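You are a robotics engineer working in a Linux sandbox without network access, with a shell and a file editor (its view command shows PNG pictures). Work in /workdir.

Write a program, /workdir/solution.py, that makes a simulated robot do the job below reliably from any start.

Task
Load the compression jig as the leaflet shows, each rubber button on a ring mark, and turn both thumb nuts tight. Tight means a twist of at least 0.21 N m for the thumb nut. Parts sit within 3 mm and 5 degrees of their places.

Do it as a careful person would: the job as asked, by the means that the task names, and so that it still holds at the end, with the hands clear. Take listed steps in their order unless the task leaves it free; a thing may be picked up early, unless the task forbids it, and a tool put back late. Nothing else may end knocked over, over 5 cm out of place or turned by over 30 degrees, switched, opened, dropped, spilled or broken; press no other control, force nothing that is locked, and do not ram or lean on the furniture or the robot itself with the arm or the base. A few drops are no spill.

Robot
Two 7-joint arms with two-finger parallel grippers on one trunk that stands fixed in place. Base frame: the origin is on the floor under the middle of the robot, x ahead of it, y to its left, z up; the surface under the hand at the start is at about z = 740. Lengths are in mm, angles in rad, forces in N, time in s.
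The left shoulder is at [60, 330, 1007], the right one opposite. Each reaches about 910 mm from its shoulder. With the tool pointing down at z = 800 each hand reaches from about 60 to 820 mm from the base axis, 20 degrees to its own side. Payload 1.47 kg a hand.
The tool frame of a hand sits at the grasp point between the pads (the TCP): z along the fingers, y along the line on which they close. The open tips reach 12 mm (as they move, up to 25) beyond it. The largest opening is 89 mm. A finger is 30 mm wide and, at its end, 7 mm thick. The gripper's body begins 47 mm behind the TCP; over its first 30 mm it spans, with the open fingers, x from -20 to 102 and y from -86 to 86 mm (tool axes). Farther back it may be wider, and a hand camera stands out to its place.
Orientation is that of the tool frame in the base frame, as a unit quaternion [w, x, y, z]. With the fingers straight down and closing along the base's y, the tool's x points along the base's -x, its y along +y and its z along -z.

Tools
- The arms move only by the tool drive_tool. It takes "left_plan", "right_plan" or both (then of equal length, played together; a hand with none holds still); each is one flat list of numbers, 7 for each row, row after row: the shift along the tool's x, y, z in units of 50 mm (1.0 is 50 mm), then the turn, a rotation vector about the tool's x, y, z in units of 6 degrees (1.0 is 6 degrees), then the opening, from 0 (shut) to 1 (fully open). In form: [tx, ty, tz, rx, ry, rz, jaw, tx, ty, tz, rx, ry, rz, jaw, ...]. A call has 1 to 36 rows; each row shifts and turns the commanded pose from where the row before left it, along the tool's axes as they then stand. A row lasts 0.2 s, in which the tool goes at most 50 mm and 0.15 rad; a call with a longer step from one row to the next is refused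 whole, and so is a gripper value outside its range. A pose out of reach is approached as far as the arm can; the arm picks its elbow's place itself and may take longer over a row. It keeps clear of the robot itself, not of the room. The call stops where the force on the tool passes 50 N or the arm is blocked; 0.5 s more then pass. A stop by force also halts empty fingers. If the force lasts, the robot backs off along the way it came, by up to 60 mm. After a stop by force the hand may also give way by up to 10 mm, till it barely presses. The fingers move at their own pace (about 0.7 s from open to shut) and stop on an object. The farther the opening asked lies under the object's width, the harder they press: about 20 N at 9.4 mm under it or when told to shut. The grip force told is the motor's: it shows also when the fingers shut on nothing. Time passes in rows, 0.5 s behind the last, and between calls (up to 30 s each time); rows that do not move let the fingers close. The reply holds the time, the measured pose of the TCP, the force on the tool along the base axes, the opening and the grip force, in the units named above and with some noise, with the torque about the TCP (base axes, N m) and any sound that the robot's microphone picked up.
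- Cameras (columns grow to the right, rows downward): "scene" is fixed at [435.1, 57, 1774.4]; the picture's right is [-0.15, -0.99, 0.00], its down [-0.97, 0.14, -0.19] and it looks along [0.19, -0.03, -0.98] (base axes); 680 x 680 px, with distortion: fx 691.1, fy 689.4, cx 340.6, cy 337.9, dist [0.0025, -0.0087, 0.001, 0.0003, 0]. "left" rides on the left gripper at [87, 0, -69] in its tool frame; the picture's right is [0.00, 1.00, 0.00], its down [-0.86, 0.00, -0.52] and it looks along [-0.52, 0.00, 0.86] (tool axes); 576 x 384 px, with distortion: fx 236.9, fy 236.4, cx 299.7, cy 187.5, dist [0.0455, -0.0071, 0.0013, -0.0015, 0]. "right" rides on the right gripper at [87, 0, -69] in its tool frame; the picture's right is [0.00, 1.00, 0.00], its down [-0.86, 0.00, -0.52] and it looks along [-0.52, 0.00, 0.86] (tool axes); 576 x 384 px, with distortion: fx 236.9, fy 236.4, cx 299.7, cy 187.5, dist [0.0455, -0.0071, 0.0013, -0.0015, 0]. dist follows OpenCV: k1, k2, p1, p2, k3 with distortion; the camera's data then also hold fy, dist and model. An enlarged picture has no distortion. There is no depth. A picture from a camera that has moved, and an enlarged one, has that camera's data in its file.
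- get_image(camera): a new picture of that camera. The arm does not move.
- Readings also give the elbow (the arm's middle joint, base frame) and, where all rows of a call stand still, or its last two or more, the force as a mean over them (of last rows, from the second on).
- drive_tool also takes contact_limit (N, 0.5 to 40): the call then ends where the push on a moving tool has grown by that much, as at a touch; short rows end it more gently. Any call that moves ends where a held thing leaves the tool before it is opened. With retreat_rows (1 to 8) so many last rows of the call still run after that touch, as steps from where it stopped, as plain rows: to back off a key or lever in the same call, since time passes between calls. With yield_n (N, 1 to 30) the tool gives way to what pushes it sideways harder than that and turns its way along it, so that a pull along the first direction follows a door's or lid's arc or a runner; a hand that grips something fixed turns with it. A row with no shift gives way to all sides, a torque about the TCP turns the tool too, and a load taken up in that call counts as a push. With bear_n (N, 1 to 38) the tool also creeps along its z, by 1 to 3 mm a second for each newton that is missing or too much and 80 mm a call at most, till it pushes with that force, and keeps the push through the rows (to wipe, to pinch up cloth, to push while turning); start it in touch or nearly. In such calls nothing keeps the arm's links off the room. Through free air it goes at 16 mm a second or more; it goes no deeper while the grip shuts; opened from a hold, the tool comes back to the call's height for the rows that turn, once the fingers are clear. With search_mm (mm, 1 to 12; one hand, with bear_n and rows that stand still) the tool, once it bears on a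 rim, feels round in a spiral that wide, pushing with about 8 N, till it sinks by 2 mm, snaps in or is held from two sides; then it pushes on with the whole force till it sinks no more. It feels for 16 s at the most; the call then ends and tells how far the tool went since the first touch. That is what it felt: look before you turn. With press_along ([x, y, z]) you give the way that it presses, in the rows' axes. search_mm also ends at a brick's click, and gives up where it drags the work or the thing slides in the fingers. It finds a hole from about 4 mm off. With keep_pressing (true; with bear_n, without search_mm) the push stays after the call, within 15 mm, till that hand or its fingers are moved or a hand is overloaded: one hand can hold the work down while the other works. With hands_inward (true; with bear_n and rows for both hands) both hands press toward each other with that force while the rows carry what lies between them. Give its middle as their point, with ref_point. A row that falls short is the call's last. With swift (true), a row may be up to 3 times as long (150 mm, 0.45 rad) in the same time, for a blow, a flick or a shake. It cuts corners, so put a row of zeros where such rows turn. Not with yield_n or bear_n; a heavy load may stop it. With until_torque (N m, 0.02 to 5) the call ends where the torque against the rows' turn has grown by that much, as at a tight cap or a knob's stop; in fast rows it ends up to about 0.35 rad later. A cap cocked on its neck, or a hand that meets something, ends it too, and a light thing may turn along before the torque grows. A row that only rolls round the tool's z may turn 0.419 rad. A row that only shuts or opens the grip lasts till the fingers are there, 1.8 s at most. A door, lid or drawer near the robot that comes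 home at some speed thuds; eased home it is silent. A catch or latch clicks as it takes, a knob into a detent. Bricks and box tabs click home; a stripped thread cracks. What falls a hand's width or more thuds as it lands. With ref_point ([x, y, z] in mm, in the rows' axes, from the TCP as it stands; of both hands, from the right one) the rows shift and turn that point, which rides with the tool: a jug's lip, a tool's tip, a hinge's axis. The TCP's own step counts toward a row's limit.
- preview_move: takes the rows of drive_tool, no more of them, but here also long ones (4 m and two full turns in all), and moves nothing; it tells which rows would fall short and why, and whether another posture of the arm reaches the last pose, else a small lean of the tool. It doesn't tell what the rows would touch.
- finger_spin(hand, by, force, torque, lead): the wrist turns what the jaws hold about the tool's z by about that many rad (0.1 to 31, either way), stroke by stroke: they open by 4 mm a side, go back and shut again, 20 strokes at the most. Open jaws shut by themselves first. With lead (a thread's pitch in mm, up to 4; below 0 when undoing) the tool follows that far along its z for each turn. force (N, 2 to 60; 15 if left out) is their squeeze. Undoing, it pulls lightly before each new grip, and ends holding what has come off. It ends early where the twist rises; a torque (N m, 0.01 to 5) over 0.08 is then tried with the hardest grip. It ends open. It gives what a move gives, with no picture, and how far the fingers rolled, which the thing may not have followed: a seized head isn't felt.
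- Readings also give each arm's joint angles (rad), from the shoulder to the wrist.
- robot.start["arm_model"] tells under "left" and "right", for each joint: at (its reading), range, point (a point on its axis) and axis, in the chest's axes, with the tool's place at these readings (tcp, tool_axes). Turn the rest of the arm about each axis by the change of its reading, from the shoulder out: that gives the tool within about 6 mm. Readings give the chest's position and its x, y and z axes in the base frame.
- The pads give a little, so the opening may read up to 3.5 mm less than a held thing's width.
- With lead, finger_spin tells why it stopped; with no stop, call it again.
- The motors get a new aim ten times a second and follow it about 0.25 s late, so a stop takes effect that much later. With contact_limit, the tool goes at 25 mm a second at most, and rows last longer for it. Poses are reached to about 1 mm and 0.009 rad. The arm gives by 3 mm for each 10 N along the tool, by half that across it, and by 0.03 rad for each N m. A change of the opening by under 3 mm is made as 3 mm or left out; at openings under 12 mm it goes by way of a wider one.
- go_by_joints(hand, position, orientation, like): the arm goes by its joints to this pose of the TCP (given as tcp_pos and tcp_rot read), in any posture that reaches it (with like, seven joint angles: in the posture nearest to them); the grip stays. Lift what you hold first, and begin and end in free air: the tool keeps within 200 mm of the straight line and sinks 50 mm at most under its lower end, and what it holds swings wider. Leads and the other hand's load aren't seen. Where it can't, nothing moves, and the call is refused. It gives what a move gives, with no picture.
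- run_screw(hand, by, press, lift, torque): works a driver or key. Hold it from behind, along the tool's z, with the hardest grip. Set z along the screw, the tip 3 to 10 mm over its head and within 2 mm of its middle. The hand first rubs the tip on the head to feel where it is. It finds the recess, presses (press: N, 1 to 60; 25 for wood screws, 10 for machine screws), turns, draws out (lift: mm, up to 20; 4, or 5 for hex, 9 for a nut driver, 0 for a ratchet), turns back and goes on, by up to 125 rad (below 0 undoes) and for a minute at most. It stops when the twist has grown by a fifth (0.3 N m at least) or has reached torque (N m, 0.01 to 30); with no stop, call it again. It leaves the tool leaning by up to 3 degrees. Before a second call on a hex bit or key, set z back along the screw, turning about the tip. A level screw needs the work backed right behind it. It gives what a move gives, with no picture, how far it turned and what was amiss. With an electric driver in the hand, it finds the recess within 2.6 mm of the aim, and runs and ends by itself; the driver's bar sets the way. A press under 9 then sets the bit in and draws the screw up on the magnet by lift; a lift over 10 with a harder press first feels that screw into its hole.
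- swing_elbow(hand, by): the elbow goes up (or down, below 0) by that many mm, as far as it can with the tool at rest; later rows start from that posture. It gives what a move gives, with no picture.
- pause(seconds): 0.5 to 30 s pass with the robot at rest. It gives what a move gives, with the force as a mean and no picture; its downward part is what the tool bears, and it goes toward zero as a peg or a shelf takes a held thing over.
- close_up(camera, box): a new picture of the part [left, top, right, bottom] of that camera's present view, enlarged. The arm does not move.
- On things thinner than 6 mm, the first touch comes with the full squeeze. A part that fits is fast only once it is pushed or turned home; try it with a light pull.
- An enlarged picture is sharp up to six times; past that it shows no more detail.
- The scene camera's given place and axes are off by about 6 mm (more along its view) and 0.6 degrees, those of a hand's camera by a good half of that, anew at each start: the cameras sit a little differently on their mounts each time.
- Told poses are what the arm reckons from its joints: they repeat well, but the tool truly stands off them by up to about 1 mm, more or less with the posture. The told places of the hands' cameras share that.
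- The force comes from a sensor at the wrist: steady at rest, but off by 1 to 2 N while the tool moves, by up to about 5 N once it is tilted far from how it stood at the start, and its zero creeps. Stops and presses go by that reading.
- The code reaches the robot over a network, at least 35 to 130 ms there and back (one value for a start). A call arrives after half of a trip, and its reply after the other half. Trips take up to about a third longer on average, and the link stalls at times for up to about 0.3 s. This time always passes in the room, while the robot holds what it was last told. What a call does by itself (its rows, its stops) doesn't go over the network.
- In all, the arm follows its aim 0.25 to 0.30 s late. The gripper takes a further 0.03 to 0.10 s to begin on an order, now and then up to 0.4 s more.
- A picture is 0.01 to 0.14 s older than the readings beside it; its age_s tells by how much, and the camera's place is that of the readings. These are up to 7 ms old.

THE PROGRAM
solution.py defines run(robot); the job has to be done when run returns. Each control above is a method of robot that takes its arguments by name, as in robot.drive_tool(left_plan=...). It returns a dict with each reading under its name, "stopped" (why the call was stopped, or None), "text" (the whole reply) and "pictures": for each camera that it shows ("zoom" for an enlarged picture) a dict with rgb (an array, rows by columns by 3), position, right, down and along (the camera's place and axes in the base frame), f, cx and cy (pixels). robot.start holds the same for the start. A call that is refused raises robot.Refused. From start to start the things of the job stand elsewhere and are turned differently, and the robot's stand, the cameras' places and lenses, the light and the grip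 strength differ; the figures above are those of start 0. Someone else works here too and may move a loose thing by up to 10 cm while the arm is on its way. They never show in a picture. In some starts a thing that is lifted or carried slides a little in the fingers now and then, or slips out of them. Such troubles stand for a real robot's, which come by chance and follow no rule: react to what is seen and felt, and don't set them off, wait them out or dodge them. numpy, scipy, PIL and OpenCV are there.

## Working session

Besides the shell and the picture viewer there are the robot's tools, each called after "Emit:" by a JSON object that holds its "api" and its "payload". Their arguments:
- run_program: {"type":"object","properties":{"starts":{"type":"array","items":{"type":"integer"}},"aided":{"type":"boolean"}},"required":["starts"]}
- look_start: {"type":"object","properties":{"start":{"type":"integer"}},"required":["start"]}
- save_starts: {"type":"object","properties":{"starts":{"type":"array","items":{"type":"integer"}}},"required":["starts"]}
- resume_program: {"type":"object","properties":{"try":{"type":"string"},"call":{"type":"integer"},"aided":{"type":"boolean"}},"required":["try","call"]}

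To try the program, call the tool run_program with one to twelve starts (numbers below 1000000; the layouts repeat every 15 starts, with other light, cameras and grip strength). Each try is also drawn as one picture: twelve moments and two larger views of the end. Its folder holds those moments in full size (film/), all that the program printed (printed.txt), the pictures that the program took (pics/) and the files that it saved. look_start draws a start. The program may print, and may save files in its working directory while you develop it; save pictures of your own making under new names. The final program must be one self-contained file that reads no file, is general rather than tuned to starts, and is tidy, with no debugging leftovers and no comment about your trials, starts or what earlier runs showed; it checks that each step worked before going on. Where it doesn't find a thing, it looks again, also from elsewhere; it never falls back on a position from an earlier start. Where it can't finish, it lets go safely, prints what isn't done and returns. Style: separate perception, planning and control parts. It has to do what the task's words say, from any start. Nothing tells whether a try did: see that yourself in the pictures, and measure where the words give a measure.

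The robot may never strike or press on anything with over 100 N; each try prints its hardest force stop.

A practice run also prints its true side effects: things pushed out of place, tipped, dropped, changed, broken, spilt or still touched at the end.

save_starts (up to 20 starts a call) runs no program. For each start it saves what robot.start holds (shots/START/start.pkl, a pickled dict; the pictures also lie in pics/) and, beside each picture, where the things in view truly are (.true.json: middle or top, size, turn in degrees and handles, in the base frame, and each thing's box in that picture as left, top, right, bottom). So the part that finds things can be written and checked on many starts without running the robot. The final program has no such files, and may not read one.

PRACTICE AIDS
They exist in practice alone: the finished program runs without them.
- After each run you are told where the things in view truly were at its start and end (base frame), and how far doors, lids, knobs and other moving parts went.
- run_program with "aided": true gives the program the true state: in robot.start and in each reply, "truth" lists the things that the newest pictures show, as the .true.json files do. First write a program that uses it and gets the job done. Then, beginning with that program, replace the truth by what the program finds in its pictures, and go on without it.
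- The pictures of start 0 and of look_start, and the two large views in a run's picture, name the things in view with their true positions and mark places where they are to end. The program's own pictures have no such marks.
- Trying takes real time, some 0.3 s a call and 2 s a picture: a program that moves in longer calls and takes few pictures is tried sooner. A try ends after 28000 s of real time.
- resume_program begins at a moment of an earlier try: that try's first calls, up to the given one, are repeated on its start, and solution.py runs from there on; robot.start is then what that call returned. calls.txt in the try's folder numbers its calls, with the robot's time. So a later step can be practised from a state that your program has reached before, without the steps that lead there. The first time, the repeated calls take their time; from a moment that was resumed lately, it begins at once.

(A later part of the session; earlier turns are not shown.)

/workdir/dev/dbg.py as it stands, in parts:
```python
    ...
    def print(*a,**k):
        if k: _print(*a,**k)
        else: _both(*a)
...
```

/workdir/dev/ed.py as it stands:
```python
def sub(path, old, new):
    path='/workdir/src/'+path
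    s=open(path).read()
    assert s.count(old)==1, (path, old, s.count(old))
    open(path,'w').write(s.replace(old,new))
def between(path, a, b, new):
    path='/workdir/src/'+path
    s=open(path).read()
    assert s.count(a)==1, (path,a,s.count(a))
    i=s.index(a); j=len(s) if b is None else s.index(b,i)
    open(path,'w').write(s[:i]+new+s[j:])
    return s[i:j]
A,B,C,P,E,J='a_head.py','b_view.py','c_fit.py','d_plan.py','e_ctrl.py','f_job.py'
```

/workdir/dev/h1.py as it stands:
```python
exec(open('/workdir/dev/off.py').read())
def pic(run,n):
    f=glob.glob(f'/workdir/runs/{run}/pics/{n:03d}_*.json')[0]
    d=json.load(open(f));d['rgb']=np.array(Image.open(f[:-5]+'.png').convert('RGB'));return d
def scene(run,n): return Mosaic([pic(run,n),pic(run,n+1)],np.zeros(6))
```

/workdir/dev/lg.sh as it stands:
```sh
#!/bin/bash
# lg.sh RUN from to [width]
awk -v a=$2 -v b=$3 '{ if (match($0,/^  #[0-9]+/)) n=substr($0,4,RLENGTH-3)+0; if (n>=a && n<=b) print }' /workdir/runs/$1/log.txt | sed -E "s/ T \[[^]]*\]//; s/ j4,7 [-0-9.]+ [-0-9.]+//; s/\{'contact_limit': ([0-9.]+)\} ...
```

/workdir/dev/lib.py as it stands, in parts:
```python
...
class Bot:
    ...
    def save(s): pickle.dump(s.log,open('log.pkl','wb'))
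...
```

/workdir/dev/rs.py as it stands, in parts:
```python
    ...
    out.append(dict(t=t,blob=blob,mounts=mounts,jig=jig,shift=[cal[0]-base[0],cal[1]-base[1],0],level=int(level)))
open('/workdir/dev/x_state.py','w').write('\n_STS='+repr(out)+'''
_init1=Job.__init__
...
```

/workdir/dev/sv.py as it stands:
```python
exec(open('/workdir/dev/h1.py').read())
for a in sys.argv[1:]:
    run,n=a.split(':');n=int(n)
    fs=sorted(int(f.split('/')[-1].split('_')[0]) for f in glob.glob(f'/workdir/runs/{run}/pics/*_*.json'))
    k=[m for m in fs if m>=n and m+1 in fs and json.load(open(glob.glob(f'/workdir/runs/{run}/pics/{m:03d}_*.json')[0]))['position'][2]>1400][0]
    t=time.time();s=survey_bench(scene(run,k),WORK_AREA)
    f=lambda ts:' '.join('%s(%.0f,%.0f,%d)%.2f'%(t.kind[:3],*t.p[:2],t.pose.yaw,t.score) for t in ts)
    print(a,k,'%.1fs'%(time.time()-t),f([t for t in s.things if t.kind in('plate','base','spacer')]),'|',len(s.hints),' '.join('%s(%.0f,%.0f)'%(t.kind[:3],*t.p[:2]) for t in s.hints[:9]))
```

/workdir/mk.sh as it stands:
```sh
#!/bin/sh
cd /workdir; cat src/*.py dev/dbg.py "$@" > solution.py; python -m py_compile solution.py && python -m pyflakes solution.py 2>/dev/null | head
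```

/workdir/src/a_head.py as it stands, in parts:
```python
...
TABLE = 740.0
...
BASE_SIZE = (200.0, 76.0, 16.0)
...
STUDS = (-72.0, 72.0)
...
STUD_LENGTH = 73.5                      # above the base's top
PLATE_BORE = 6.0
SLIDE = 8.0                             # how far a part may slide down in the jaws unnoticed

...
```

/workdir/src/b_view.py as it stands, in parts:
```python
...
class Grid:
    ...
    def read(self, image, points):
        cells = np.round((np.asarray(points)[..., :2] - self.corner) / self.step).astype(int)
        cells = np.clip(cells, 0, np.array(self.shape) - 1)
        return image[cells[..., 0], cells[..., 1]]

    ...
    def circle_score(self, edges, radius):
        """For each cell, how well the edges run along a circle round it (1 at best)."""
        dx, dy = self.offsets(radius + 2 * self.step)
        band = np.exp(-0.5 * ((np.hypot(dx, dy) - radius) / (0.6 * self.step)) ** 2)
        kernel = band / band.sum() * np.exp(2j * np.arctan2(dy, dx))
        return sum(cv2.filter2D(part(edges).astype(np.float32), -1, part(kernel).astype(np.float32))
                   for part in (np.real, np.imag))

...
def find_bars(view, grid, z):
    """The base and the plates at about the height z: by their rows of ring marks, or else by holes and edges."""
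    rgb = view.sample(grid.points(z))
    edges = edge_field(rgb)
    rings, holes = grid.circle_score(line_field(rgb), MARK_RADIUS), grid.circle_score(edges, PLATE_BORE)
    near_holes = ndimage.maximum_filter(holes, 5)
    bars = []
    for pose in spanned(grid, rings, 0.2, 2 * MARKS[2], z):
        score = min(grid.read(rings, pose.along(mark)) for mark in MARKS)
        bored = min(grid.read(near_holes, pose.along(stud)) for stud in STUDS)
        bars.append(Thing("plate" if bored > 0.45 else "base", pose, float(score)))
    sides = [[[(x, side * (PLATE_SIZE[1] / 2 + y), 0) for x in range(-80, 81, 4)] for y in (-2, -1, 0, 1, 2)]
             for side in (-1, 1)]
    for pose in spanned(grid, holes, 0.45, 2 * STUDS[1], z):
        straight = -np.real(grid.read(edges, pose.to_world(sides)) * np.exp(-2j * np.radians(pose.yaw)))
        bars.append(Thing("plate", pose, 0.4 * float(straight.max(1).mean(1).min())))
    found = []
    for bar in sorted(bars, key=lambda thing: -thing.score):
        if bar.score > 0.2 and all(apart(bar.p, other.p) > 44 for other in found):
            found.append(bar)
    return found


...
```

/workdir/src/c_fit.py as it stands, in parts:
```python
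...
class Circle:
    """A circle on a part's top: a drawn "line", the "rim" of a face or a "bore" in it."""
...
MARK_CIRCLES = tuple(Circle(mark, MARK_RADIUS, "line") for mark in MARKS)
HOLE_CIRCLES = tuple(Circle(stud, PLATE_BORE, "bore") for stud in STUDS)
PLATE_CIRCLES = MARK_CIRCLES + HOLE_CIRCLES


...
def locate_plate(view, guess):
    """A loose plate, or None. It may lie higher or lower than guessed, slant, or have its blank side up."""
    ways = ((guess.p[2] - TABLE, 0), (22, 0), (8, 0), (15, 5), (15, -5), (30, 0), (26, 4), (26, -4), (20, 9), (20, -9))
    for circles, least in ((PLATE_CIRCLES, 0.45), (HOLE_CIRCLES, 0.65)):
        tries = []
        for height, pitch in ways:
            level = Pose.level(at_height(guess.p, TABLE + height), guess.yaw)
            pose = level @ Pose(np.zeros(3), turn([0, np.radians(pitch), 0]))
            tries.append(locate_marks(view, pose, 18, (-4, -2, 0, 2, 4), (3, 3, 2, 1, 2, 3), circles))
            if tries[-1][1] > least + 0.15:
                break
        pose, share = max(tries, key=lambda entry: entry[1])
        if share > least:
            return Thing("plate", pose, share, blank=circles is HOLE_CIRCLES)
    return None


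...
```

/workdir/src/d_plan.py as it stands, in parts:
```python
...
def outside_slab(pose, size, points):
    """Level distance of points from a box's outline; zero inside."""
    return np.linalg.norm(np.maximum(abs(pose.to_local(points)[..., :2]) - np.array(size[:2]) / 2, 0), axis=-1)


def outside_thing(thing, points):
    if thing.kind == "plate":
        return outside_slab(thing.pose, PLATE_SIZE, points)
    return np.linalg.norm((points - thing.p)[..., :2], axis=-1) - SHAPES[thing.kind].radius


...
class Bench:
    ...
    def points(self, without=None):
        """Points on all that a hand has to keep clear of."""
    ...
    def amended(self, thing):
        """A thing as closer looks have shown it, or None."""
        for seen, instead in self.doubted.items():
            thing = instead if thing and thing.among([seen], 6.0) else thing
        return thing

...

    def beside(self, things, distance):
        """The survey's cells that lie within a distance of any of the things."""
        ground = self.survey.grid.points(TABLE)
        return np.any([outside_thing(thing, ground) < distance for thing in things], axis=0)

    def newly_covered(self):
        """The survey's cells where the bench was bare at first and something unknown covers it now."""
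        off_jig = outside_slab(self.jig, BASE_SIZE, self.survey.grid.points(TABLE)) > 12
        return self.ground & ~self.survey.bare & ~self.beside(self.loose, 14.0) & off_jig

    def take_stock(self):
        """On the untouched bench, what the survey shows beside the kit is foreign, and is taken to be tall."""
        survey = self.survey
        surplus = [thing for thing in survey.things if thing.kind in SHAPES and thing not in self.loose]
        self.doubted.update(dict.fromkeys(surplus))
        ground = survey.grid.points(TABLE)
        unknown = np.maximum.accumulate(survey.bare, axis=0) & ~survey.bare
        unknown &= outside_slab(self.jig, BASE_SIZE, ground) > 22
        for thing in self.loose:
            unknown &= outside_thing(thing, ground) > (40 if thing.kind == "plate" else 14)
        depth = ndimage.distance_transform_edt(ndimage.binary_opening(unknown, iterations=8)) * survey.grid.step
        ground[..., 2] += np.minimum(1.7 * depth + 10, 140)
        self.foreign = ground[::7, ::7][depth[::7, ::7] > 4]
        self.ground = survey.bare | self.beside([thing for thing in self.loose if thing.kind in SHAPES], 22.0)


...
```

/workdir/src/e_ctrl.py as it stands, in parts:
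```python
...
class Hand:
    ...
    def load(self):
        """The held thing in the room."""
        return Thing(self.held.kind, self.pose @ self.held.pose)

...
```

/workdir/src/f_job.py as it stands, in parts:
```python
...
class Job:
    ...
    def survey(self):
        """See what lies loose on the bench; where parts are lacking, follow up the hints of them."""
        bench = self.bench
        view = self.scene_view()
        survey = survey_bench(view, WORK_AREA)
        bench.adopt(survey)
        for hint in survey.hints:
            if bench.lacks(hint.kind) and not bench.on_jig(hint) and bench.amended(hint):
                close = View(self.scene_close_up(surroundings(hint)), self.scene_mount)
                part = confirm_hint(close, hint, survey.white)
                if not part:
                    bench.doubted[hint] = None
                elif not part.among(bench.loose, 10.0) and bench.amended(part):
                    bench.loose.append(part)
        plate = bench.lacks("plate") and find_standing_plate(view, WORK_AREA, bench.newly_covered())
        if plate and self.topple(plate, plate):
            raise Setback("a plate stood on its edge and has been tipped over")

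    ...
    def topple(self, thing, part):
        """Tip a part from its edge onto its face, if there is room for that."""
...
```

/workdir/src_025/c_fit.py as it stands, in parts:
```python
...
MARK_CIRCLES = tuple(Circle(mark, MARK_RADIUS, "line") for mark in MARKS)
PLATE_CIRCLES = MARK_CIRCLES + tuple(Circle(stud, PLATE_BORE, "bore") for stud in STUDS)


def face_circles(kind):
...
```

```bash
cd /workdir; cat > dev/e11.py <<'E'
exec(open('/workdir/dev/ed.py').read())
sub(A,"PLATE_BORE = 6.0\n","PLATE_BORE, BLANK_BORE = 6.0, 5.3        # of its holes, on the marked side and on the other\n")
sub(C,'''HOLE_CIRCLES = tuple(Circle(stud, PLATE_BORE, "bore") for stud in STUDS)
PLATE_CIRCLES = MARK_CIRCLES + HOLE_CIRCLES
''','''PLATE_CIRCLES = MARK_CIRCLES + tuple(Circle(stud, PLATE_BORE, "bore") for stud in STUDS)
BLANK_CIRCLES = tuple(Circle(stud, BLANK_BORE, "bore") for stud in STUDS)
''')
sub(C,"(HOLE_CIRCLES, 0.65)","(BLANK_CIRCLES, 0.65)")
sub(C,"blank=circles is HOLE_CIRCLES","blank=circles is BLANK_CIRCLES")
sub(B,"grid.circle_score(edges, PLATE_BORE)","grid.circle_score(edges, (PLATE_BORE + BLANK_BORE) / 2)")
between(P,"    def beside(self, things","    def take_stock",'''    def beside(self, things, distance):
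        """The survey's cells that lie within a distance of any of the things."""
        ground = self.survey.grid.points(TABLE)
        cells = np.zeros(self.survey.grid.shape, bool)
        for thing in things:
            cells |= outside_thing(thing, ground) < distance
        return cells

    def newly_covered(self):
        """The survey's cells where the bench was bare at first and something unknown covers it now."""
        off_jig = outside_slab(self.jig, BASE_SIZE, self.survey.grid.points(TABLE)) > 12
        known = self.loose + [thing for thing in self.survey.things if thing.kind == "plate"]
        return self.ground & ~self.survey.bare & ~self.beside(known, 14.0) & off_jig

''')
sub(J,'''        if plate and self.topple(plate, plate):
            raise''','''        if plate and bench.amended(plate) and self.topple(plate, plate):
            bench.doubted[plate] = None
            raise''')
E
python dev/e11.py; python dev/sv.py 035_start4043:600 035_start4043:4 035_start4040:4 035_start4041:4 035_start4045:4 | cut -c1-330; ./mk.sh dev/x_state.py
```

```text
035_start4043:600 648 1.5s pla(579,26,10)0.35 | 10 spa(924,-180) spa(809,366) bla(818,368) spa(480,186) spa(771,-50) bla(478,186) spa(625,233) spa(662,241) spa(474,59)
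035_start4043:4 4 1.9s spa(545,73,0)0.85 spa(686,-123,0)0.84 spa(652,69,0)0.82 spa(599,9,0)0.80 spa(599,-50,0)0.80 spa(694,20,0)0.79 bas(764,-19,89)0.78 pla(785,224,102)0.76 pla(628,192,101)0.70 pla(707,208,101)0.62 | 13 spa(805,132) spa(613,127) spa(727,116) spa(648,100) bla(818,368) spa(817,368) spa(479,179) spa(478,102) bla(4
035_start4040:4 4 2.0s spa(614,10,0)0.86 spa(523,6,0)0.85 spa(555,74,0)0.85 spa(674,11,0)0.79 spa(661,-64,0)0.79 bas(760,-10,89)0.78 spa(670,77,0)0.76 pla(731,224,78)0.63 pla(651,240,78)0.59 pla(572,256,78)0.53 | 18 spa(930,-332) bla(908,375) spa(914,374) spa(519,375) spa(771,284) spa(930,6) spa(716,131) red(573,-455) spa(745,14
035_start4041:4 4 2.0s spa(630,64,0)0.83 spa(552,111,0)0.82 spa(674,-8,0)0.81 spa(692,87,0)0.79 spa(601,-119,0)0.78 bas(758,-17,89)0.76 pla(781,214,83)0.75 pla(702,224,82)0.74 spa(588,-33,0)0.73 pla(622,234,82)0.72 bas(748,259,172)0.20 | 11 spa(931,-412) red(575,-459) spa(729,-446) spa(813,235) bla(883,369) spa(882,369) spa(888,
035_start4045:4 4 1.9s spa(549,72,0)0.76 spa(595,29,0)0.74 pla(764,226,99)0.73 spa(655,74,0)0.73 pla(605,199,99)0.71 spa(582,-71,0)0.71 bas(764,-9,90)0.69 spa(678,17,0)0.68 pla(684,212,99)0.67 | 15 spa(680,-19) red(585,-452) spa(588,290) spa(743,317) spa(910,381) spa(664,303) spa(848,380) spa(567,257) spa(644,378)
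```

Emit:
{"api": "resume_program", "payload": {"try": "035_start4043", "call": 618, "aided": true}}

```text
start 4043: the program ran to its end; ended at 1757 s after 180 calls; force stops 0; side effects: none; picture: runs/038_start4043/film.png
truly, at the start (base frame, mm): jig base middle [758.0, -15.0, 785.0], turned -90.0 degrees; rubber button middle [575.0, -173.0, 746.0], turned -92.0 degrees; rubber button middle [705.0, -248.0, 746.0], turned -91.0 degrees; rubber button middle [741.0, -340.0, 746.0], turned -63.0 degrees; spacer ring middle [688.0, 24.0, 745.0], turned -97.0 degrees; spacer ring middle [646.0, 73.0, 745.0], turned -85.0 degrees; steel plate middle [623.0, 195.0, 758.0], turned -78.0 degrees; rubber button middle [596.0, -239.0, 746.0], turned -96.0 degrees; rubber button middle [681.0, -300.0, 746.0], turned -108.0 degrees; rubber button middle [738.0, -186.0, 746.0], turned -87.0 degrees; spacer ring middle [540.0, 77.0, 745.0], turned -119.0 degrees; spacer ring middle [593.0, 13.0, 745.0], turned -127.0 degrees; steel plate middle [701.0, 211.0, 758.0], turned -78.0 degrees; rubber button middle [596.0, -314.0, 746.0], turned -92.0 degrees; rubber button middle [805.0, -237.0, 746.0], turned -82.0 degrees; rubber button middle [755.0, -252.0, 746.0], turned -100.0 degrees
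truly, at the end (base frame, mm): jig base middle [720.0, -2.0, 785.0], turned -90.0 degrees; steel plate middle [721.0, -2.0, 792.0], turned -90.0 degrees; spacer ring middle [721.0, -74.0, 781.0], turned -131.0 degrees; steel plate middle [721.0, -1.0, 813.0], turned -90.0 degrees; spacer ring middle [721.0, -74.0, 801.0], turned -88.0 degrees; steel plate middle [721.0, -2.0, 772.0], turned -90.0 degrees; thumb nut middle [720.0, -74.0, 825.0], turned -151.0 degrees; thumb nut middle [721.0, 70.0, 826.0], turned 151.0 degrees; locking pin middle [600.0, -460.0, 748.0], turned -90.0 degrees; locking pin middle [600.0, -515.0, 748.0], turned -90.0 degrees; loading beam middle [588.0, -720.0, 755.0], turned -90.0 degrees
real 712 s, cpu 12 s
```

```bash
cd /workdir; dev/lg.sh 038_start4043 21 56 150 | head -48; python - <<'E'
from PIL import Image
im=Image.open('/workdir/runs/038_start4043/film.png').crop((100,700,620,920));im.resize((1040,440)).save('/workdir/pics/a.png')
E
```

```text
 #21 swing r n0 [564.7 27.4 832.8] F [-0.4, -0.7, -0.7] w 55.9 0.0 {'hand': 'right', 'by': 200.0} 
 #22 look r f237
 = plate [578.39 26.78 747.38] [4.77 -3.1 -14.62] [0.09 -0.87 0.22] q1.00 True
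 #23 r n6 [558.2 22.5 781.8] F [-0.4, -0.5, -0.5] w 55.9 0.0 
 #24 r n6 [556.9 23.2 767.8] F [-0.7, -0.7, -1.3] w 55.9 0.0 cl4.0 
 #25 r n1 [556.9 23.3 768.7] F [-0.5, -0.2, -1.0] w 46.1 27.6 
 #26 r n4 [556.7 23.4 792. ] F [-0.9, -0.5, -5.9] w 46.1 27.6 
 #27 r n14 [579. -22.4 972.2] F [-0.6, -0.7, -5.9] w 46.1 27.6 
 #28 swing r n0 [579. -22.3 972.2] F [-0.8, -0.9, -6.0] w 46.1 27.9 {'hand': 'right', 'by': 200.0} 
 #29 r n15 [580.9 -21.2 971.3] F [-0.6, -1.4, -5.8] w 46.1 27.9 
 #30 l n12 [579.6 214.8 986.8] F [0.1, -0.1, -0.4] w 72.1 0.1 
 #31 l n20 [580. 66. 987.] F [0.6, 0.2, -1.5] w 72.1 0.0 
 #32 l n13 [579.4 18.5 1006. ] F [0.5, -0.3, -1.9] w 72.1 0.0 cl5.0 
 #33 l n1 [580.4 19. 1005.5] F [1.3, -0.2, -1.7] w 46.1 28.0 
 #34 r n1 [581.2 -21. 971.6] F [-0.9, -1.2, -1.6] w 55.6 0.1 
 #35 r n23 [581. -216.5 952.6] F [-0.2, -0.1, -0.4] w 55.6 0.0 
 #36 r n12 [329.8 -430.4 929.8] F [-0.1, -0.2, -0.6] w 55.6 0.0 
 #37 l n14 [580. 18.7 1005.9] F [0.0, 0.0, -0.4] w 46.1 28.2 
 #38 l n10 [679.1 -12.3 863.3] F [-0.2, 0.0, -0.5] w 46.1 28.2 
 #39 swing l n0 [679.1 -12.2 863.6] F [-0.4, 0.0, -0.4] w 46.1 28.4 {'hand': 'left', 'by': 200.0} 
 #40 look l f237
 = marks [678.66 -0.47 852.48] [-1.1 -0.51 1. ] [0.26 -6.12 -0.27] q0.77
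 #41 look l f1150
 = stud [719.18 -72.87 829.5 ] [0.12 1.47 0. ] q0.73
 #42 l n9 [719.5 -13.3 856.9] F [-0.1, 0.0, -0.1] w 46.1 28.1 
 #43 l n3 [720.2 -14. 853.8] F [-0.3, 0.0, -0.2] w 46.1 27.7 
 #44 l n9 [720.3 -13.7 841.4] F [-0.3, -0.1, -0.3] w 46.1 27.9 cl5.0 
 #45 l n2 [720.2 -14.5 835.6] F [-0.2, 0.1, -0.3] w 46.1 28.0 cl7.0 
 #46 l n7 [720.7 -13.7 828.2] F [0.2, -0.4, -0.4] w 46.1 27.8 cl5.0 
 #47 l n1 [719.9 -13.8 826.8] F [-0.1, -0.2, 0.0] w 55.6 0.0 
 #48 l n5 [719.9 -13.7 863.9] F [-0.3, 0.1, -0.4] w 55.6 0.1 
 #49 l n13 [674.1 7.2 880.9] F [-0.4, -0.2, 0.0] w 88.7 0.0 
 #50 swing l n0 [674.2 7. 880.9] F [-0.5, 0.1, -0.2] w 88.7 0.0 {'hand': 'left', 'by': 200.0} 
 #51 look l f444
 = jig [719.29 -2.11 756. ] 89.8 [-1.25 0.04 0. ] [0. 0. -0.1] q0.69
 = marks [719.54 -2.16 816.05] [-0.04 -0.25 -1.45] [0. 0. 0.29] q1.00
 = plan_filling l nut(582,-115)>(719,69) l0 h-40/-20 d0 r20.0/15.1
 #52 l n8 [581.6 -114.6 826.7] F [-0.3, 0.1, -0.2] w 40.0 0.1 
 #53 swing l n0 [581.7 -114.6 826.9] F [-0.3, 0.0, -0.2] w 40.0 0.0 {'hand': 'left', 'by': 200.0} 
 #54 look l f237
 = upright nut(583,-113)0.88 | 
 #55 look l f847
 = resting nut [582.71 -113.12 757. ] tilt 0 yaw 0 q0.65
 #56 l n5 [582.7 -113.6 790.5] F [-0.4, 0.2, -0.6] w 40.0 0.1 
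```

```bash
cd /workdir; grep -E "finge|round_part nut" runs/038_start4043/log.txt | sed -E "s/ T \[[^]]*\]//; s/ j4,7 [-0-9.]+ [-0-9.]+//; s/'hand': '[a-z]+', //; s/'lead': 1.5, 'torque': 0.3//" | cut -c1-260 | tail -32; python - <<'E'
import pickle
for r in ('038_start4043','036_start4043'):
  T=pickle.load(open(f'/workdir/runs/{r}/truth.pkl','rb'))
  print([ {k:v for k,v in x.items() if k not in('box',)} for x in T[-1][2] if 'nut' in x['name']][:2])
E
```

```text
  #66 finge l t1284 n0 [720.5  71.2 851.3] F [-0.1, -0.1, -0.1] w 43.5 0.1 {'by': 17.0, } {'fingers rolled': '17.0', 'strokes': '7'}
    = locate_round_part nut [718.27  70.42 836.9 ] [ 0.21  1.61 -2.55] [0. 0. 0.] q0.70
  #71 finge l t1320 n0 [720.4  70.2 846.6] F [0.1, 0.0, 0.2] w 42.8 0.1 {'by': 8.779024334347435, } {'fingers rolled': '8.779', 'strokes': '4'}
    = locate_round_part nut [718.4   70.79 835.18] [0.57 1.47 0.38] [0. 0. 0.] q0.76
  #90 finge r t1416 n0 [720.1 -74.3 850.1] F [-0.2, -0.3, -0.5] w 45.2 0.0 {'by': 17.0, } {'fingers rolled': '17.0', 'strokes': '7'}
    = locate_round_part nut [719.44 -77.7  836.24] [-0.73  1.47 -2.  ] [0. 0. 0.] q0.84
  #95 finge r t1450 n0 [720.4 -74.8 846. ] F [0.1, -0.7, -0.5] w 44.9 0.1 {'by': 6.037442001599298, } {'fingers rolled': '6.039', 'strokes': '4'}
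    = locate_round_part nut [719.74 -77.45 834.76] [-0.48  1.17 -0.04] [0. 0. 0.] q0.88
    = locate_round_part nut [718.21  70.4  834.6 ] [ 3.36  3.28 -0.59] [0. 0. 0.] q0.77
  #104 finge l t1472 n0 [721.2  72.3 845.9] F [-0.2, -0.3, -0.2] w 42.8 0.1 {'by': 1.4660765716752366, } {'fingers rolled': '1.466', 'strokes': '2'}
    = locate_round_part nut [719.87 -77.45 834.9 ] [-0.48  1.05  0.14] [0. 0. 0.] q0.88
  #111 finge r t1503 n0 [720.2 -74.7 845.5] F [0.3, -0.7, -0.6] w 44.4 0.1 {'by': 4.225007030874749, } {'fingers rolled': '4.224', 'strokes': '3'}
    = locate_round_part nut [718.34  70.67 834.52] [3.63 3.15 0.27] [0. 0. 0.] q0.78
  #118 finge l t1534 n0 [720.4  70.7 845.7] F [0.3, -0.2, -0.5] w 44.9 0.0 {'by': 4.066275063696177, } {'fingers rolled': '4.067', 'strokes': '3'}
    = locate_round_part nut [719.9  -77.5  833.44] [-0.53  1.01 -0.45] [0. 0. 0.] q0.86
  #125 finge r t1554 n0 [719.6 -73.6 845.6] F [0.5, -0.9, -0.3] w 43.5 0.0 {'by': 1.4660765716752366, } {'fingers rolled': '1.466', 'strokes': '2'}
    = locate_round_part nut [718.25  70.72 833.65] [3.68 3.25 0.1 ] [0. 0. 0.] q0.80
  #132 finge l t1584 n0 [720.5  70.7 844.3] F [-0.1, -0.2, -0.2] w 44.0 0.2 {'by': 3.793679151905779, } {'fingers rolled': '3.787', 'strokes': '3'}
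    = locate_round_part nut [719.69 -77.67 833.52] [-0.7   1.22  0.43] [0. 0. 0.] q0.87
  #139 finge r t1616 n0 [720.1 -74.8 844.6] F [0.5, -0.5, -0.5] w 44.4 0.1 {'by': 4.710378944170416, } {'fingers rolled': '4.712', 'strokes': '3'}
    = locate_round_part nut [718.15  70.96 832.36] [ 3.92  3.34 -0.38] [0. 0. 0.] q0.80
  #146 finge l t1636 n0 [720.8  72.  844.3] F [0.2, -0.1, 0.0] w 44.0 0.0 {'by': 1.4660765716752366, } {'fingers rolled': '1.466', 'strokes': '2'}
    = locate_round_part nut [719.67 -77.36 832.15] [-0.39  1.24 -0.24] [0. 0. 0.] q0.84
  #153 finge r t1657 n0 [720.7 -73.  844.9] F [0.1, -0.7, -1.0] w 44.4 0.1 {'by': 2.056557839513119, } {'fingers rolled': '2.059', 'strokes': '2'}
    = locate_round_part nut [718.01  70.71 832.21] [3.67 3.48 0.2 ] [0. 0. 0.] q0.82
  #160 finge l t1689 n0 [720.5  70.2 843. ] F [0.0, -0.2, 0.1] w 44.4 0.0 {'by': 3.7783071273061437, } {'fingers rolled': '3.77', 'strokes': '3'}
    = locate_round_part nut [719.69 -77.51 831.93] [-0.54  1.23  0.27] [0. 0. 0.] q0.81
  #167 finge r t1727 n0 [720.6 -74.3 843.5] F [0.5, -0.6, -0.8] w 43.5 0.2 {'by': 4.054811572099806, } {'stopped': 'the twist at the wrist rose to the torque asked for', 'fingers rolled': '3.002', 'strokes': '4'}
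    = locate_round_part nut [718.1   70.66 831.41] [3.62 3.39 0.1 ] [0. 0. 0.] q0.78
  #174 finge l t1751 n0 [719.2  71.2 842.9] F [0.0, -0.3, 0.0] w 43.5 0.1 {'by': 2.3033457872496057, } {'stopped': 'the twist at the wrist rose to the torque asked for', 'fingers rolled': '0.017', 'strokes': '2'}
[{'name': 'thumb nut', 'centre': [720.0, -74.0, 825.0], 'size': [30.0, 29.0, 17.0], 'yaw': -151.0, 'tilt': 0, 'foot_top_z': [816.0, 833.0]}, {'name': 'thumb nut', 'centre': [721.0, 70.0, 826.0], 'size': [30.0, 29.0, 17.0], 'yaw': 151.0, 'tilt': 0, 'foot_top_z': [817.0, 834.0]}]
[{'name': 'thumb nut', 'centre': [720.0, -74.0, 825.0], 'size': [30.0, 29.0, 17.0], 'yaw': -93.0, 'tilt': 0, 'foot_top_z': [816.0, 833.0]}, {'name': 'thumb nut', 'centre': [720.0, 70.0, 825.0], 'size': [30.0, 29.0, 17.0], 'yaw': 114.0, 'tilt': 0, 'foot_top_z': [817.0, 834.0]}]
```

View /workdir/pics/a.png

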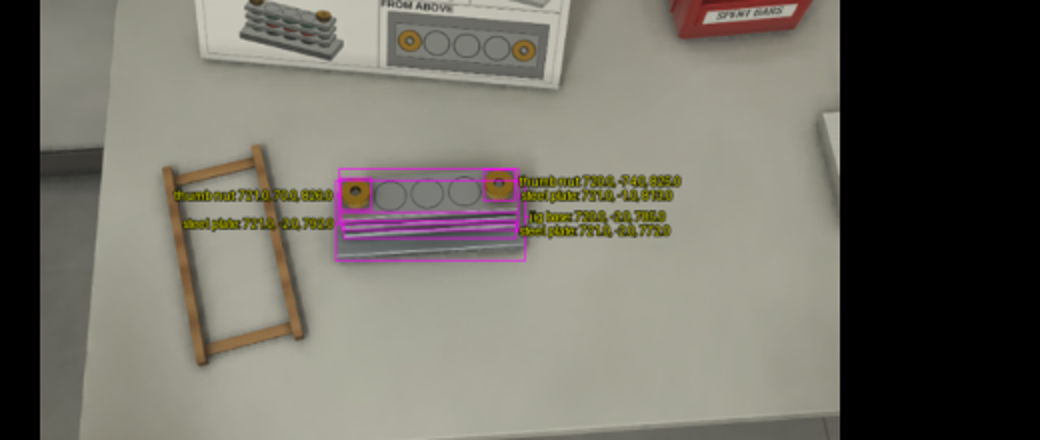

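```bash
cd /workdir; grep -E "calibrate_mount" runs/035_start404[0-5]/log.txt | cut -c1-200; for r in 035_start4043 035_start4041; do echo $r; grep -B1 "= locate_jig" runs/$r/log.txt | grep -v "^--" | paste - - | awk '{print $1,$3,$7,$8,$9}' | head -14 | tr '\n' ';'; echo; done; python - <<'E'
import re
s=open('/workdir/dev/x_state.py').read()
print(re.sub(r"'blob': '[^']*'","",s.split('\n')[1])[:420])
E
```

```text
runs/035_start4040/log.txt:    = calibrate_mount [2.   2.38 1.23] [ 3.89 -1.37  3.78] [758.1  -15.   756.02] 89.93397470667081 0.10131284276054231
runs/035_start4040/log.txt:    = calibrate_mount [ 0.71  1.51 -0.41] [6.93 0.24 1.65] [759.28 -14.22 756.52] 89.8436768068107 0.2003361762774043
runs/035_start4041/log.txt:    = calibrate_mount [-3.66  1.01 -2.76] [ 2.11 -1.    3.83] [757.89 -15.62 755.88] 89.95578327091721 0.110059694889177
runs/035_start4041/log.txt:    = calibrate_mount [ 4.16  2.01 13.24] [9.61 4.52 2.16] [758.1  -15.18 756.3 ] 89.95681315545811 0.10259204007746625
runs/035_start4042/log.txt:    = calibrate_mount [ 1.53 -2.05  2.33] [ 6.31 -1.83 -0.17] [758.25 -15.61 756.2 ] 89.88259386328444 0.12800395292037514
runs/035_start4042/log.txt:    = calibrate_mount [ 4.44 -2.03  4.32] [ 0.41 -0.15  4.93] [757.74 -14.2  755.91] 90.03723431076722 0.09674465471461602
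runs/035_start4043/log.txt:    = calibrate_mount [ 0.68 -0.87 -4.02] [-0.69 -1.62 -0.54] [757.81 -15.47 755.98] 90.11298656820964 0.1557079705649027
runs/035_start4043/log.txt:    = calibrate_mount [1.93 1.85 0.47] [-0.93  2.67 -2.39] [758.39 -16.78 755.84] 90.01022496129384 0.11264469501762875
runs/035_start4044/log.txt:    = calibrate_mount [ 1.97 -1.27  0.2 ] [ 2.81 -1.56  0.46] [758.24 -14.86 756.1 ] 90.00769951160218 0.06122302390462053
runs/035_start4044/log.txt:    = calibrate_mount [ 1.5  -0.39 -2.82] [12.71 -2.97  0.24] [759.59 -13.65 756.7 ] 89.7336240069371 0.20474044446698336
runs/035_start4045/log.txt:    = calibrate_mount [1.74 2.15 1.8 ] [ 0.51  2.19 -1.09] [758.56 -15.7  756.18] 89.90826285907642 0.06554477219274624
runs/035_start4045/log.txt:    = calibrate_mount [-1.33  2.65  0.06] [-0.   -3.34  1.97] [758.47 -15.29 756.02] 89.78914429243103 0.08922015043549436
035_start4043
#41 r [758.14 -16.77 756.;#80 l [757.88 -15.6 756.;#100 l [719.97 -0.59 756.;#147 r [720.29 -1.79 756.;#153 l [719.81 -0.7 756.;#167 l [719.78 -0.39 756.;#173 l [719.63 -0.49 756.;#188 r [720.56 -1.74 756.;#194 l [719.92 -0.56 756.;#207 l [719.97 -0.55 756.;#213 l [719.73 -0.55 756.;#227 r [720.49 -1.68 756.;#233 l [720.14 -0.43 756.;#253 l [719.9 -0.48 756.;
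035_start4041
#41 r [757.87 -15.11 756.;#58 l [758.02 -15.63 756.;#93 r [758.08 -15.35 756.;#131 l [757.82 -15.51 756.;#151 l [720.04 -2.15 756.;#176 r [720.23 -1.61 756.;#211 l [720.19 -2.02 756.;#231 l [720.44 -1.98 756.;#247 l [720. -2.03 756.;#299 r [720.23 -1.47 756.;#348 l [720.25 -1.72 756.;#368 l [720.19 -1.79 756.;#383 l [720.14 -2.02 756.;#466 l [719.89 -2.08 756.;
_STS=[{'t': 887, , 'mounts': {'left': [0.68, -0.87, -4.02, -0.00069, -0.0016200000000000001, -0.00054], 'right': [1.93, 1.85, 0.47, -0.00093, 0.00267, -0.00239]}, 'jig': [720.09, -1.49, 756.0, 89.9], 'shift': [-5.610000000000014, 2.219999999999999, 0], 'level': 2}, {'t': 1086, , 'mounts': {'left': [0.68, -0.87, -4.02, -0.00069, -0.0016200000000000001, -0.00054], 'right': [1.93, 1.85, 0.47, -0.00093, 0.00267, -0.00239
```

Emit:
{"api": "resume_program", "payload": {"try": "035_start4044", "call": 330, "aided": true}}

```text
start 4044: the program ran to its end; ended at 1142 s after 268 calls; force stops 1, the hardest at 50 N; side effects: none; picture: runs/039_start4044/film.png
truly, at the start (base frame, mm): jig base middle [758.0, -15.0, 785.0], turned -90.0 degrees; rubber button middle [571.0, -190.0, 746.0], turned -86.0 degrees; rubber button middle [674.0, -238.0, 746.0], turned -97.0 degrees; rubber button middle [782.0, -330.0, 746.0], turned -109.0 degrees; spacer ring middle [680.0, -42.0, 745.0], turned -102.0 degrees; spacer ring middle [678.0, 24.0, 745.0], turned -90.0 degrees; steel plate middle [559.0, 199.0, 758.0], turned -87.0 degrees; rubber button middle [616.0, -254.0, 746.0], turned -97.0 degrees; rubber button middle [682.0, -300.0, 746.0], turned -57.0 degrees; rubber button middle [740.0, -177.0, 746.0], turned -67.0 degrees; spacer ring middle [536.0, 2.0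, 745.0], turned -118.0 degrees; spacer ring middle [600.0, 62.0, 745.0], turned -66.0 degrees; steel plate middle [639.0, 204.0, 758.0], turned -87.0 degrees; rubber button middle [699.0, -360.0, 746.0], turned -111.0 degrees; rubber button middle [665.0, -189.0, 746.0], turned -105.0 degrees; rubber button middle [792.0, -178.0, 746.0], turned -107.0 degrees
truly, at the end (base frame, mm): jig base middle [713.0, 2.0, 785.0], turned -92.0 degrees; steel plate middle [559.0, 199.0, 758.0], turned -87.0 degrees; rubber button middle [713.0, 40.0, 783.0], turned -28.0 degrees; rubber button middle [712.0, 2.0, 783.0], turned 12.0 degrees; rubber button middle [711.0, -35.0, 783.0], turned -8.0 degrees; spacer ring middle [716.0, 73.0, 781.0], turned -104.0 degrees; spacer ring middle [711.0, -71.0, 781.0], turned -88.0 degrees; steel plate middle [675.0, -2.0, 764.0], turned -90.0 degrees; rubber button middle [699.0, -360.0, 746.0], turned -111.0 degrees; rubber button middle [665.0, -189.0, 746.0], turned -105.0 degrees; rubber button middle [792.0, -178.0, 746.0], turned -107.0 degrees; spacer ring middle [658.0, -14.0, 752.0], turned -180.0 degrees; spacer ring middle [633.0, 6.0, 751.0], turned 167.0 degrees; steel plate middle [713.0, 2.0, 772.0], turned -92.0 degrees; thumb nut middle [530.0, -133.0, 748.0], turned -74.0 degrees; thumb nut middle [640.0, -119.0, 748.0], turned -93.0 degrees
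#44 Setback: the jaws did not close on the red part
#79 Setback: the jaws did not close on the red part
#99 Setback: the spacer part lay awkwardly and has been moved
#118 Setback: the spacer part lay awkwardly and has been moved
#132 Setback: the spacer part is no longer where it was
#146 Setback: the spacer part is no longer where it was
#179 Setback: the spacer part lay awkwardly and has been moved
#207 Setback: the spacer part lay awkwardly and has been moved
#235 Setback: the spacer part lay awkwardly and has been moved
#262 Setback: the spacer part lay awkwardly and has been moved
#264 Not done: the nuts are not tight; parts not in the jig: 3 green, 1 spacer, 2 nut, 1 plate
real 398 s, cpu 121 s
```

Emit:
{"api": "resume_program", "payload": {"try": "035_start4045", "call": 560, "aided": true}}

```text
start 4045: the program ran to its end; ended at 1941 s after 285 calls; force stops 0; side effects: none; picture: runs/040_start4045/film.png
truly, at the start (base frame, mm): jig base middle [758.0, -15.0, 785.0], turned -90.0 degrees; rubber button middle [548.0, -152.0, 746.0], turned -69.0 degrees; rubber button middle [701.0, -240.0, 746.0], turned -104.0 degrees; rubber button middle [762.0, -312.0, 746.0], turned -124.0 degrees; spacer ring middle [545.0, 67.0, 745.0], turned -97.0 degrees; spacer ring middle [674.0, 11.0, 745.0], turned -91.0 degrees; steel plate middle [603.0, 193.0, 758.0], turned -81.0 degrees; rubber button middle [563.0, -253.0, 746.0], turned -72.0 degrees; rubber button middle [704.0, -319.0, 746.0], turned -60.0 degrees; rubber button middle [815.0, -193.0, 746.0], turned -60.0 degrees; spacer ring middle [591.0, 24.0, 745.0], turned -63.0 degrees; spacer ring middle [651.0, 68.0, 745.0], turned -112.0 degrees; steel plate middle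 [682.0, 206.0, 758.0], turned -81.0 degrees; rubber button middle [648.0, -266.0, 746.0], turned -91.0 degrees; rubber button middle [734.0, -160.0, 746.0], turned -103.0 degrees; rubber button middle [824.0, -275.0, 746.0], turned -63.0 degrees
truly, at the end (base frame, mm): jig base middle [720.0, -1.0, 785.0], turned -90.0 degrees; steel plate middle [719.0, -1.0, 813.0], turned -90.0 degrees; steel plate middle [720.0, -1.0, 772.0], turned -90.0 degrees; steel plate middle [720.0, -1.0, 792.0], turned -90.0 degrees; thumb nut middle [719.0, 71.0, 825.0], turned -47.0 degrees; thumb nut middle [720.0, -73.0, 826.0], turned 154.0 degrees; locking pin middle [600.0, -460.0, 748.0], turned -90.0 degrees; locking pin middle [600.0, -515.0, 748.0], turned -90.0 degrees; support anvil middle [713.0, -478.0, 771.0], turned -90.0 degrees; loading beam middle [588.0, -720.0, 755.0], turned -90.0 degrees; support anvil middle [713.0, -542.0, 771.0], turned -90.0 degrees
#28 Setback: the spacer part lay awkwardly and has been moved
#61 Setback: the spacer part lay awkwardly and has been moved
real 1055 s, cpu 35 s
```

```bash
cd /workdir; dev/lg.sh 039_start4044 8 100 150 | grep -vE "swing|spacer_score|find_hints" | head -110
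```

```text
 #9 look r f441
 = jig [726.63 3.52 756. ] 88.6 [-7.25 -0.15 0. ] [0. 0. -1.] q0.55
 #10 r n19 [328.9 -429.6 929.8] F [0.3, 0.4, 1.0] w 88.9 0.1 
 #11 l n18 [682.4 12.6 881.8] F [0.3, 0.4, -0.8] w 88.9 0.0 
 #13 look l f437
 = jig [726.27 5.28 756. ] 89.6 [1.75 0.4 0. ] [0. 0. 1.] q0.56
 = find_round_parts red(723,-33)0.71 red(722,32)0.68 spa(723,-64)0.60
 = confirm_hint spa(727,58)0.00 None
 = confirm_hint spa(722,-88)0.00 None
 = round_part red [723.13 -32.86 809.5 ] [0.36 0.35 0. ] q0.74
 = round_part red [722.37 31.59 809.5 ] [0.3 -0.29 0. ] q0.79
 #14 l n18 [327.8 428.8 928. ] F [0.0, -0.3, -0.5] w 88.9 0.1 
 = survey_bench nut(641,-118)0.97 nut(531,-133)0.97 gre(702,-359)0.95 gre(794,-176)0.95 gre(668,-188)0.94 pla(559,201)0.64 pla(672,1)0.38 bas(726,5)0.
 = confirm_hint spa(932,-344)0.00 None
 = confirm_hint spa(729,151)0.00 None
 = confirm_hint spa(642,2)0.00 [633.58 8.17 749.4 ]
 = survey_bench nut(641,-118)0.97 nut(531,-133)0.97 gre(702,-359)0.95 gre(794,-176)0.94 gre(668,-188)0.94 pla(559,201)0.64 bas(727,5)0.49 pla(672,1)0.
 = confirm_hint spa(643,2)0.00 [633.57 7.95 749.4 ]
 = plan_drag [-7.47 -2.87 0. ]
 #23 l n18 [721.6 80.3 887.7] F [0.2, 0.4, -0.8] w 27.7 0.1 
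 #24 l n10 [722.3 79.8 838.6] F [0.2, 0.3, -0.8] w 27.7 0.1 cl5.0 
 #25 r n18 [720.3 -68.1 889.4] F [0.8, 0.1, 1.4] w 27.7 0.0 
 #26 r n11 [721. -70.6 837.9] F [0.8, 0.6, 1.2] w 27.7 0.0 cl5.0 
 #27 l n1 [718.4 73.5 838. ] F [-4.9, -4.1, -0.1] w 9.5 28.0 
 #27 r n1 [721. -70.8 838.1] F [1.8, -0.8, 0.9] w 9.5 27.7 
 #28 l n1 [718.3 73.6 837.9] F [-1.1, -5.2, -0.7] w 9.5 27.7 cl20 
 #28 r n1 [720.8 -70.8 838.1] F [6.8, 1.9, 0.9] w 9.5 27.5 cl20 
 #29 l n2 [716.1 73.2 838.4] F [4.1, -4.2, -0.8] w 9.5 27.7 cl20 
 #29 r n2 [716.2 -71.4 838.8] F [8.7, 3.4, 1.0] w 9.5 27.9 cl20 
 #30 l n2 [713.3 73.5 838.8] F [7.1, -3.2, -0.9] w 9.5 28.3 cl20 
 #30 r n2 [713.8 -71.3 839.2] F [7.3, 5.1, 1.2] w 9.5 27.6 cl20 
 #31 l n1 [715.8 73.5 837.9] F [0.1, 0.3, -0.6] w 28.5 0.0 
 #31 r n1 [716. -71.5 838. ] F [0.4, 0.6, 1.0] w 28.1 0.0 
 #32 l n4 [710.4 74. 863.3] F [0.4, 0.3, -1.0] w 28.5 0.1 
 #33 r n4 [711.7 -75.1 863.1] F [0.5, 0.6, 1.3] w 28.1 0.1 
 #34 r n18 [329.5 -430.4 927.9] F [0.3, 0.4, 1.3] w 28.1 0.1 
 #35 l n6 [674.8 13.8 881.9] F [0.3, 0.4, -0.8] w 88.9 0.1 
 #37 look l f436
 = jig [722.4 9.37 756. ] 88.6 [4.35 -2.24 0. ] [0. 0. -1.] q0.54
 = find_round_parts red(718,-33)0.73 red(719,32)0.69 spa(718,-64)0.57
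 = confirm_hint spa(725,58)0.00 None
 = confirm_hint spa(716,-85)0.00 None
 = confirm_hint spa(667,-79)0.00 None
 = round_part red [718.53 -32.69 809.5 ] [0.34 -0.05 0. ] q0.73
 = round_part red [718.75 31.6 809.5 ] [-0.15 -0.86 0. ] q0.81
 = plan_aside r red(718,-32)>(593,-43) l12 h80/30 d0 r8.7/20.0
 #38 l n18 [329.4 430. 929.5] F [0.1, -0.2, -0.3] w 88.9 0.2 
 #39 r n18 [719.4 -34.6 883.4] F [0.8, 0.5, 0.9] w 39.1 0.1 
 #41 look r f237
 = upright red(721,-26)0.81 | 
 #42 r n5 [720.1 -26.8 843.4] F [0.7, 0.5, 1.0] w 39.1 0.1 
 #43 r n7 [720.9 -27.8 826.2] F [0.3, 0.5, 1.2] w 39.1 0.1 cl4.0 
 #44 r n1 [720.8 -27.6 826.1] F [0.3, 0.3, 1.1] w 0.0 21.6 
!! Setback: the jaws did not close on the red part
 #45 r n1 [720.8 -27.6 826.1] F [0.2, 0.4, 1.1] w 20.1 0.0 
 #46 r n20 [328.6 -429.4 929.5] F [0.3, 0.5, 0.5] w 20.1 0.1 
 #47 r n18 [677.9 3.9 880.7] F [0.2, 0.2, 1.0] w 88.5 0.1 
 #49 look r f444
 = jig [723.96 3.52 756. ] 87.6 [-5.81 -1.7 0. ] [0. 0. -1.] q0.51
 = find_round_parts red(719,-33)0.79 red(720,33)0.69 red(720,0)0.66 spa(719,-65)0.57
 = confirm_hint spa(727,59)0.00 None
 = confirm_hint spa(717,-90)0.00 None
 = confirm_hint spa(668,-80)0.00 None
 = confirm_hint spa(685,-85)0.00 None
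 = round_part red [719.73 -32.4 809.5 ] [0.67 0.48 0. ] q0.73
 = round_part red [721.35 33.07 809.5 ] [0.89 0.16 0. ] q0.87
 = round_part red [719.95 -1.02 809.5 ] [0.2 -1.03 0. ] q0.93
 #50 r n18 [329.8 -429.6 930. ] F [0.5, 0.6, 1.5] w 88.5 0.1 
 = survey_bench nut(641,-118)0.97 nut(531,-133)0.97 gre(702,-359)0.95 gre(794,-176)0.95 gre(668,-188)0.94 pla(559,201)0.64 pla(671,1)0.38 bas(723,5)0.
 = confirm_hint spa(669,88)0.00 None
 = confirm_hint spa(642,2)0.00 [633.54 7.9 749.4 ]
 = survey_bench nut(641,-118)0.97 nut(531,-133)0.97 gre(702,-359)0.95 gre(794,-176)0.95 gre(668,-188)0.94 pla(559,201)0.64 pla(671,1)0.38 bas(723,5)0.
 = confirm_hint spa(727,-103)0.00 None
 = confirm_hint spa(642,2)0.00 [633.55 8.15 749.4 ]
 = plan_drag [-5.6 2.15 0. ]
 #59 l n18 [721.5 78.4 887.7] F [0.0, 0.5, -0.8] w 27.7 0.1 
 #60 l n10 [722.6 78.7 837.9] F [0.3, 0.3, -0.7] w 27.7 0.1 cl5.0 
 #61 r n18 [717.3 -72. 890.6] F [0.5, 0.5, 1.0] w 27.7 0.1 
 #62 r n11 [716.4 -71.2 838.5] F [0.6, 0.2, 1.5] w 27.7 0.0 cl5.0 
 #63 l n1 [718.5 71.6 837.2] F [-5.4, -4.7, -0.2] w 9.5 28.1 
 #63 r n1 [716.2 -71.4 838.3] F [0.7, 0.6, 1.5] w 9.5 28.1 
 #64 l n1 [718.4 71.7 837.2] F [0.7, -6.5, -0.7] w 9.5 27.6 cl20 
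 #64 r n1 [716.2 -71.4 838.3] F [2.3, 0.0, 1.5] w 9.5 28.0 cl20 
 #65 l n2 [716.5 72.9 837.4] F [3.5, -7.5, -0.7] w 9.5 28.3 cl20 
 #65 r n2 [713. -70.2 838.5] F [6.3, 0.4, 1.3] w 9.5 28.2 cl20 
 #66 l n2 [714. 73.8 837.6] F [6.5, -7.7, -0.5] w 9.5 27.5 cl20 
 #66 r n2 [710.4 -69.6 838.8] F [5.4, 0.6, 1.2] w 9.5 28.5 cl20 
 #67 l n1 [714.9 73.9 837.5] F [0.2, 0.4, -0.6] w 28.5 0.1 
 #67 r n1 [711.5 -69.3 838. ] F [0.7, 0.6, 1.3] w 28.1 0.0 
 #68 l n4 [713.7 81.6 863.6] F [0.4, 0.4, -0.8] w 28.5 0.0 
 #69 r n4 [708.6 -68.3 863.9] F [0.7, 0.7, 0.9] w 28.1 0.0 
 #70 r n18 [331.1 -430.5 931. ] F [1.1, 0.4, 1.1] w 28.1 0.0 
 #71 l n8 [673.1 0.8 881.9] F [0.4, 0.3, -0.6] w 88.9 0.2 
 #73 look l f440
 = jig [719.32 12.71 756. ] 88.6 [7.21 -0.22 0. ] [0. 0. 1.] q0.53
 = find_round_parts red(715,-30)0.72 red(717,35)0.67 spa(714,-61)0.58
 = confirm_hint spa(723,60)0.00 None
 = confirm_hint spa(712,-82)0.00 [709.88 -77.43 749.4 ]
 = round_part red [715.29 -29.95 809.5 ] [0.17 0.05 0. ] q0.75
 = round_part red [717.25 35.13 809.5 ] [0.73 0.02 0. ] q0.83
 = plan_aside l red(715,-29)>(593,-43) l24 h-80/-30 d0 r8.8/19.2
 #74 l n14 [714.8 -26.4 885.3] F [0.1, -0.2, -0.6] w 39.1 0.1 
 #76 look l f237
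 = upright red(712,-43)0.87 | red(713,24)0.80 red(712,-8)0.75 spa(711,-72)0.61
 #77 l n5 [711.5 -39.6 845.3] F [0.1, 0.0, -0.9] w 39.1 0.0 
 #78 l n8 [711.3 -40. 826.7] F [-0.1, 0.0, -0.5] w 39.1 0.1 cl4.0 
 #79 l n1 [711.4 -40.1 826.8] F [-0.1, -0.3, -0.6] w 0.0 20.8 
!! Setback: the jaws did not close on the red part
 #80 l n1 [711.4 -40. 826.8] F [0.0, 0.0, -0.6] w 20.1 0.0 
 #81 l n21 [328.3 429.4 928.5] F [0.4, -0.3, -0.3] w 20.1 0.0 
```

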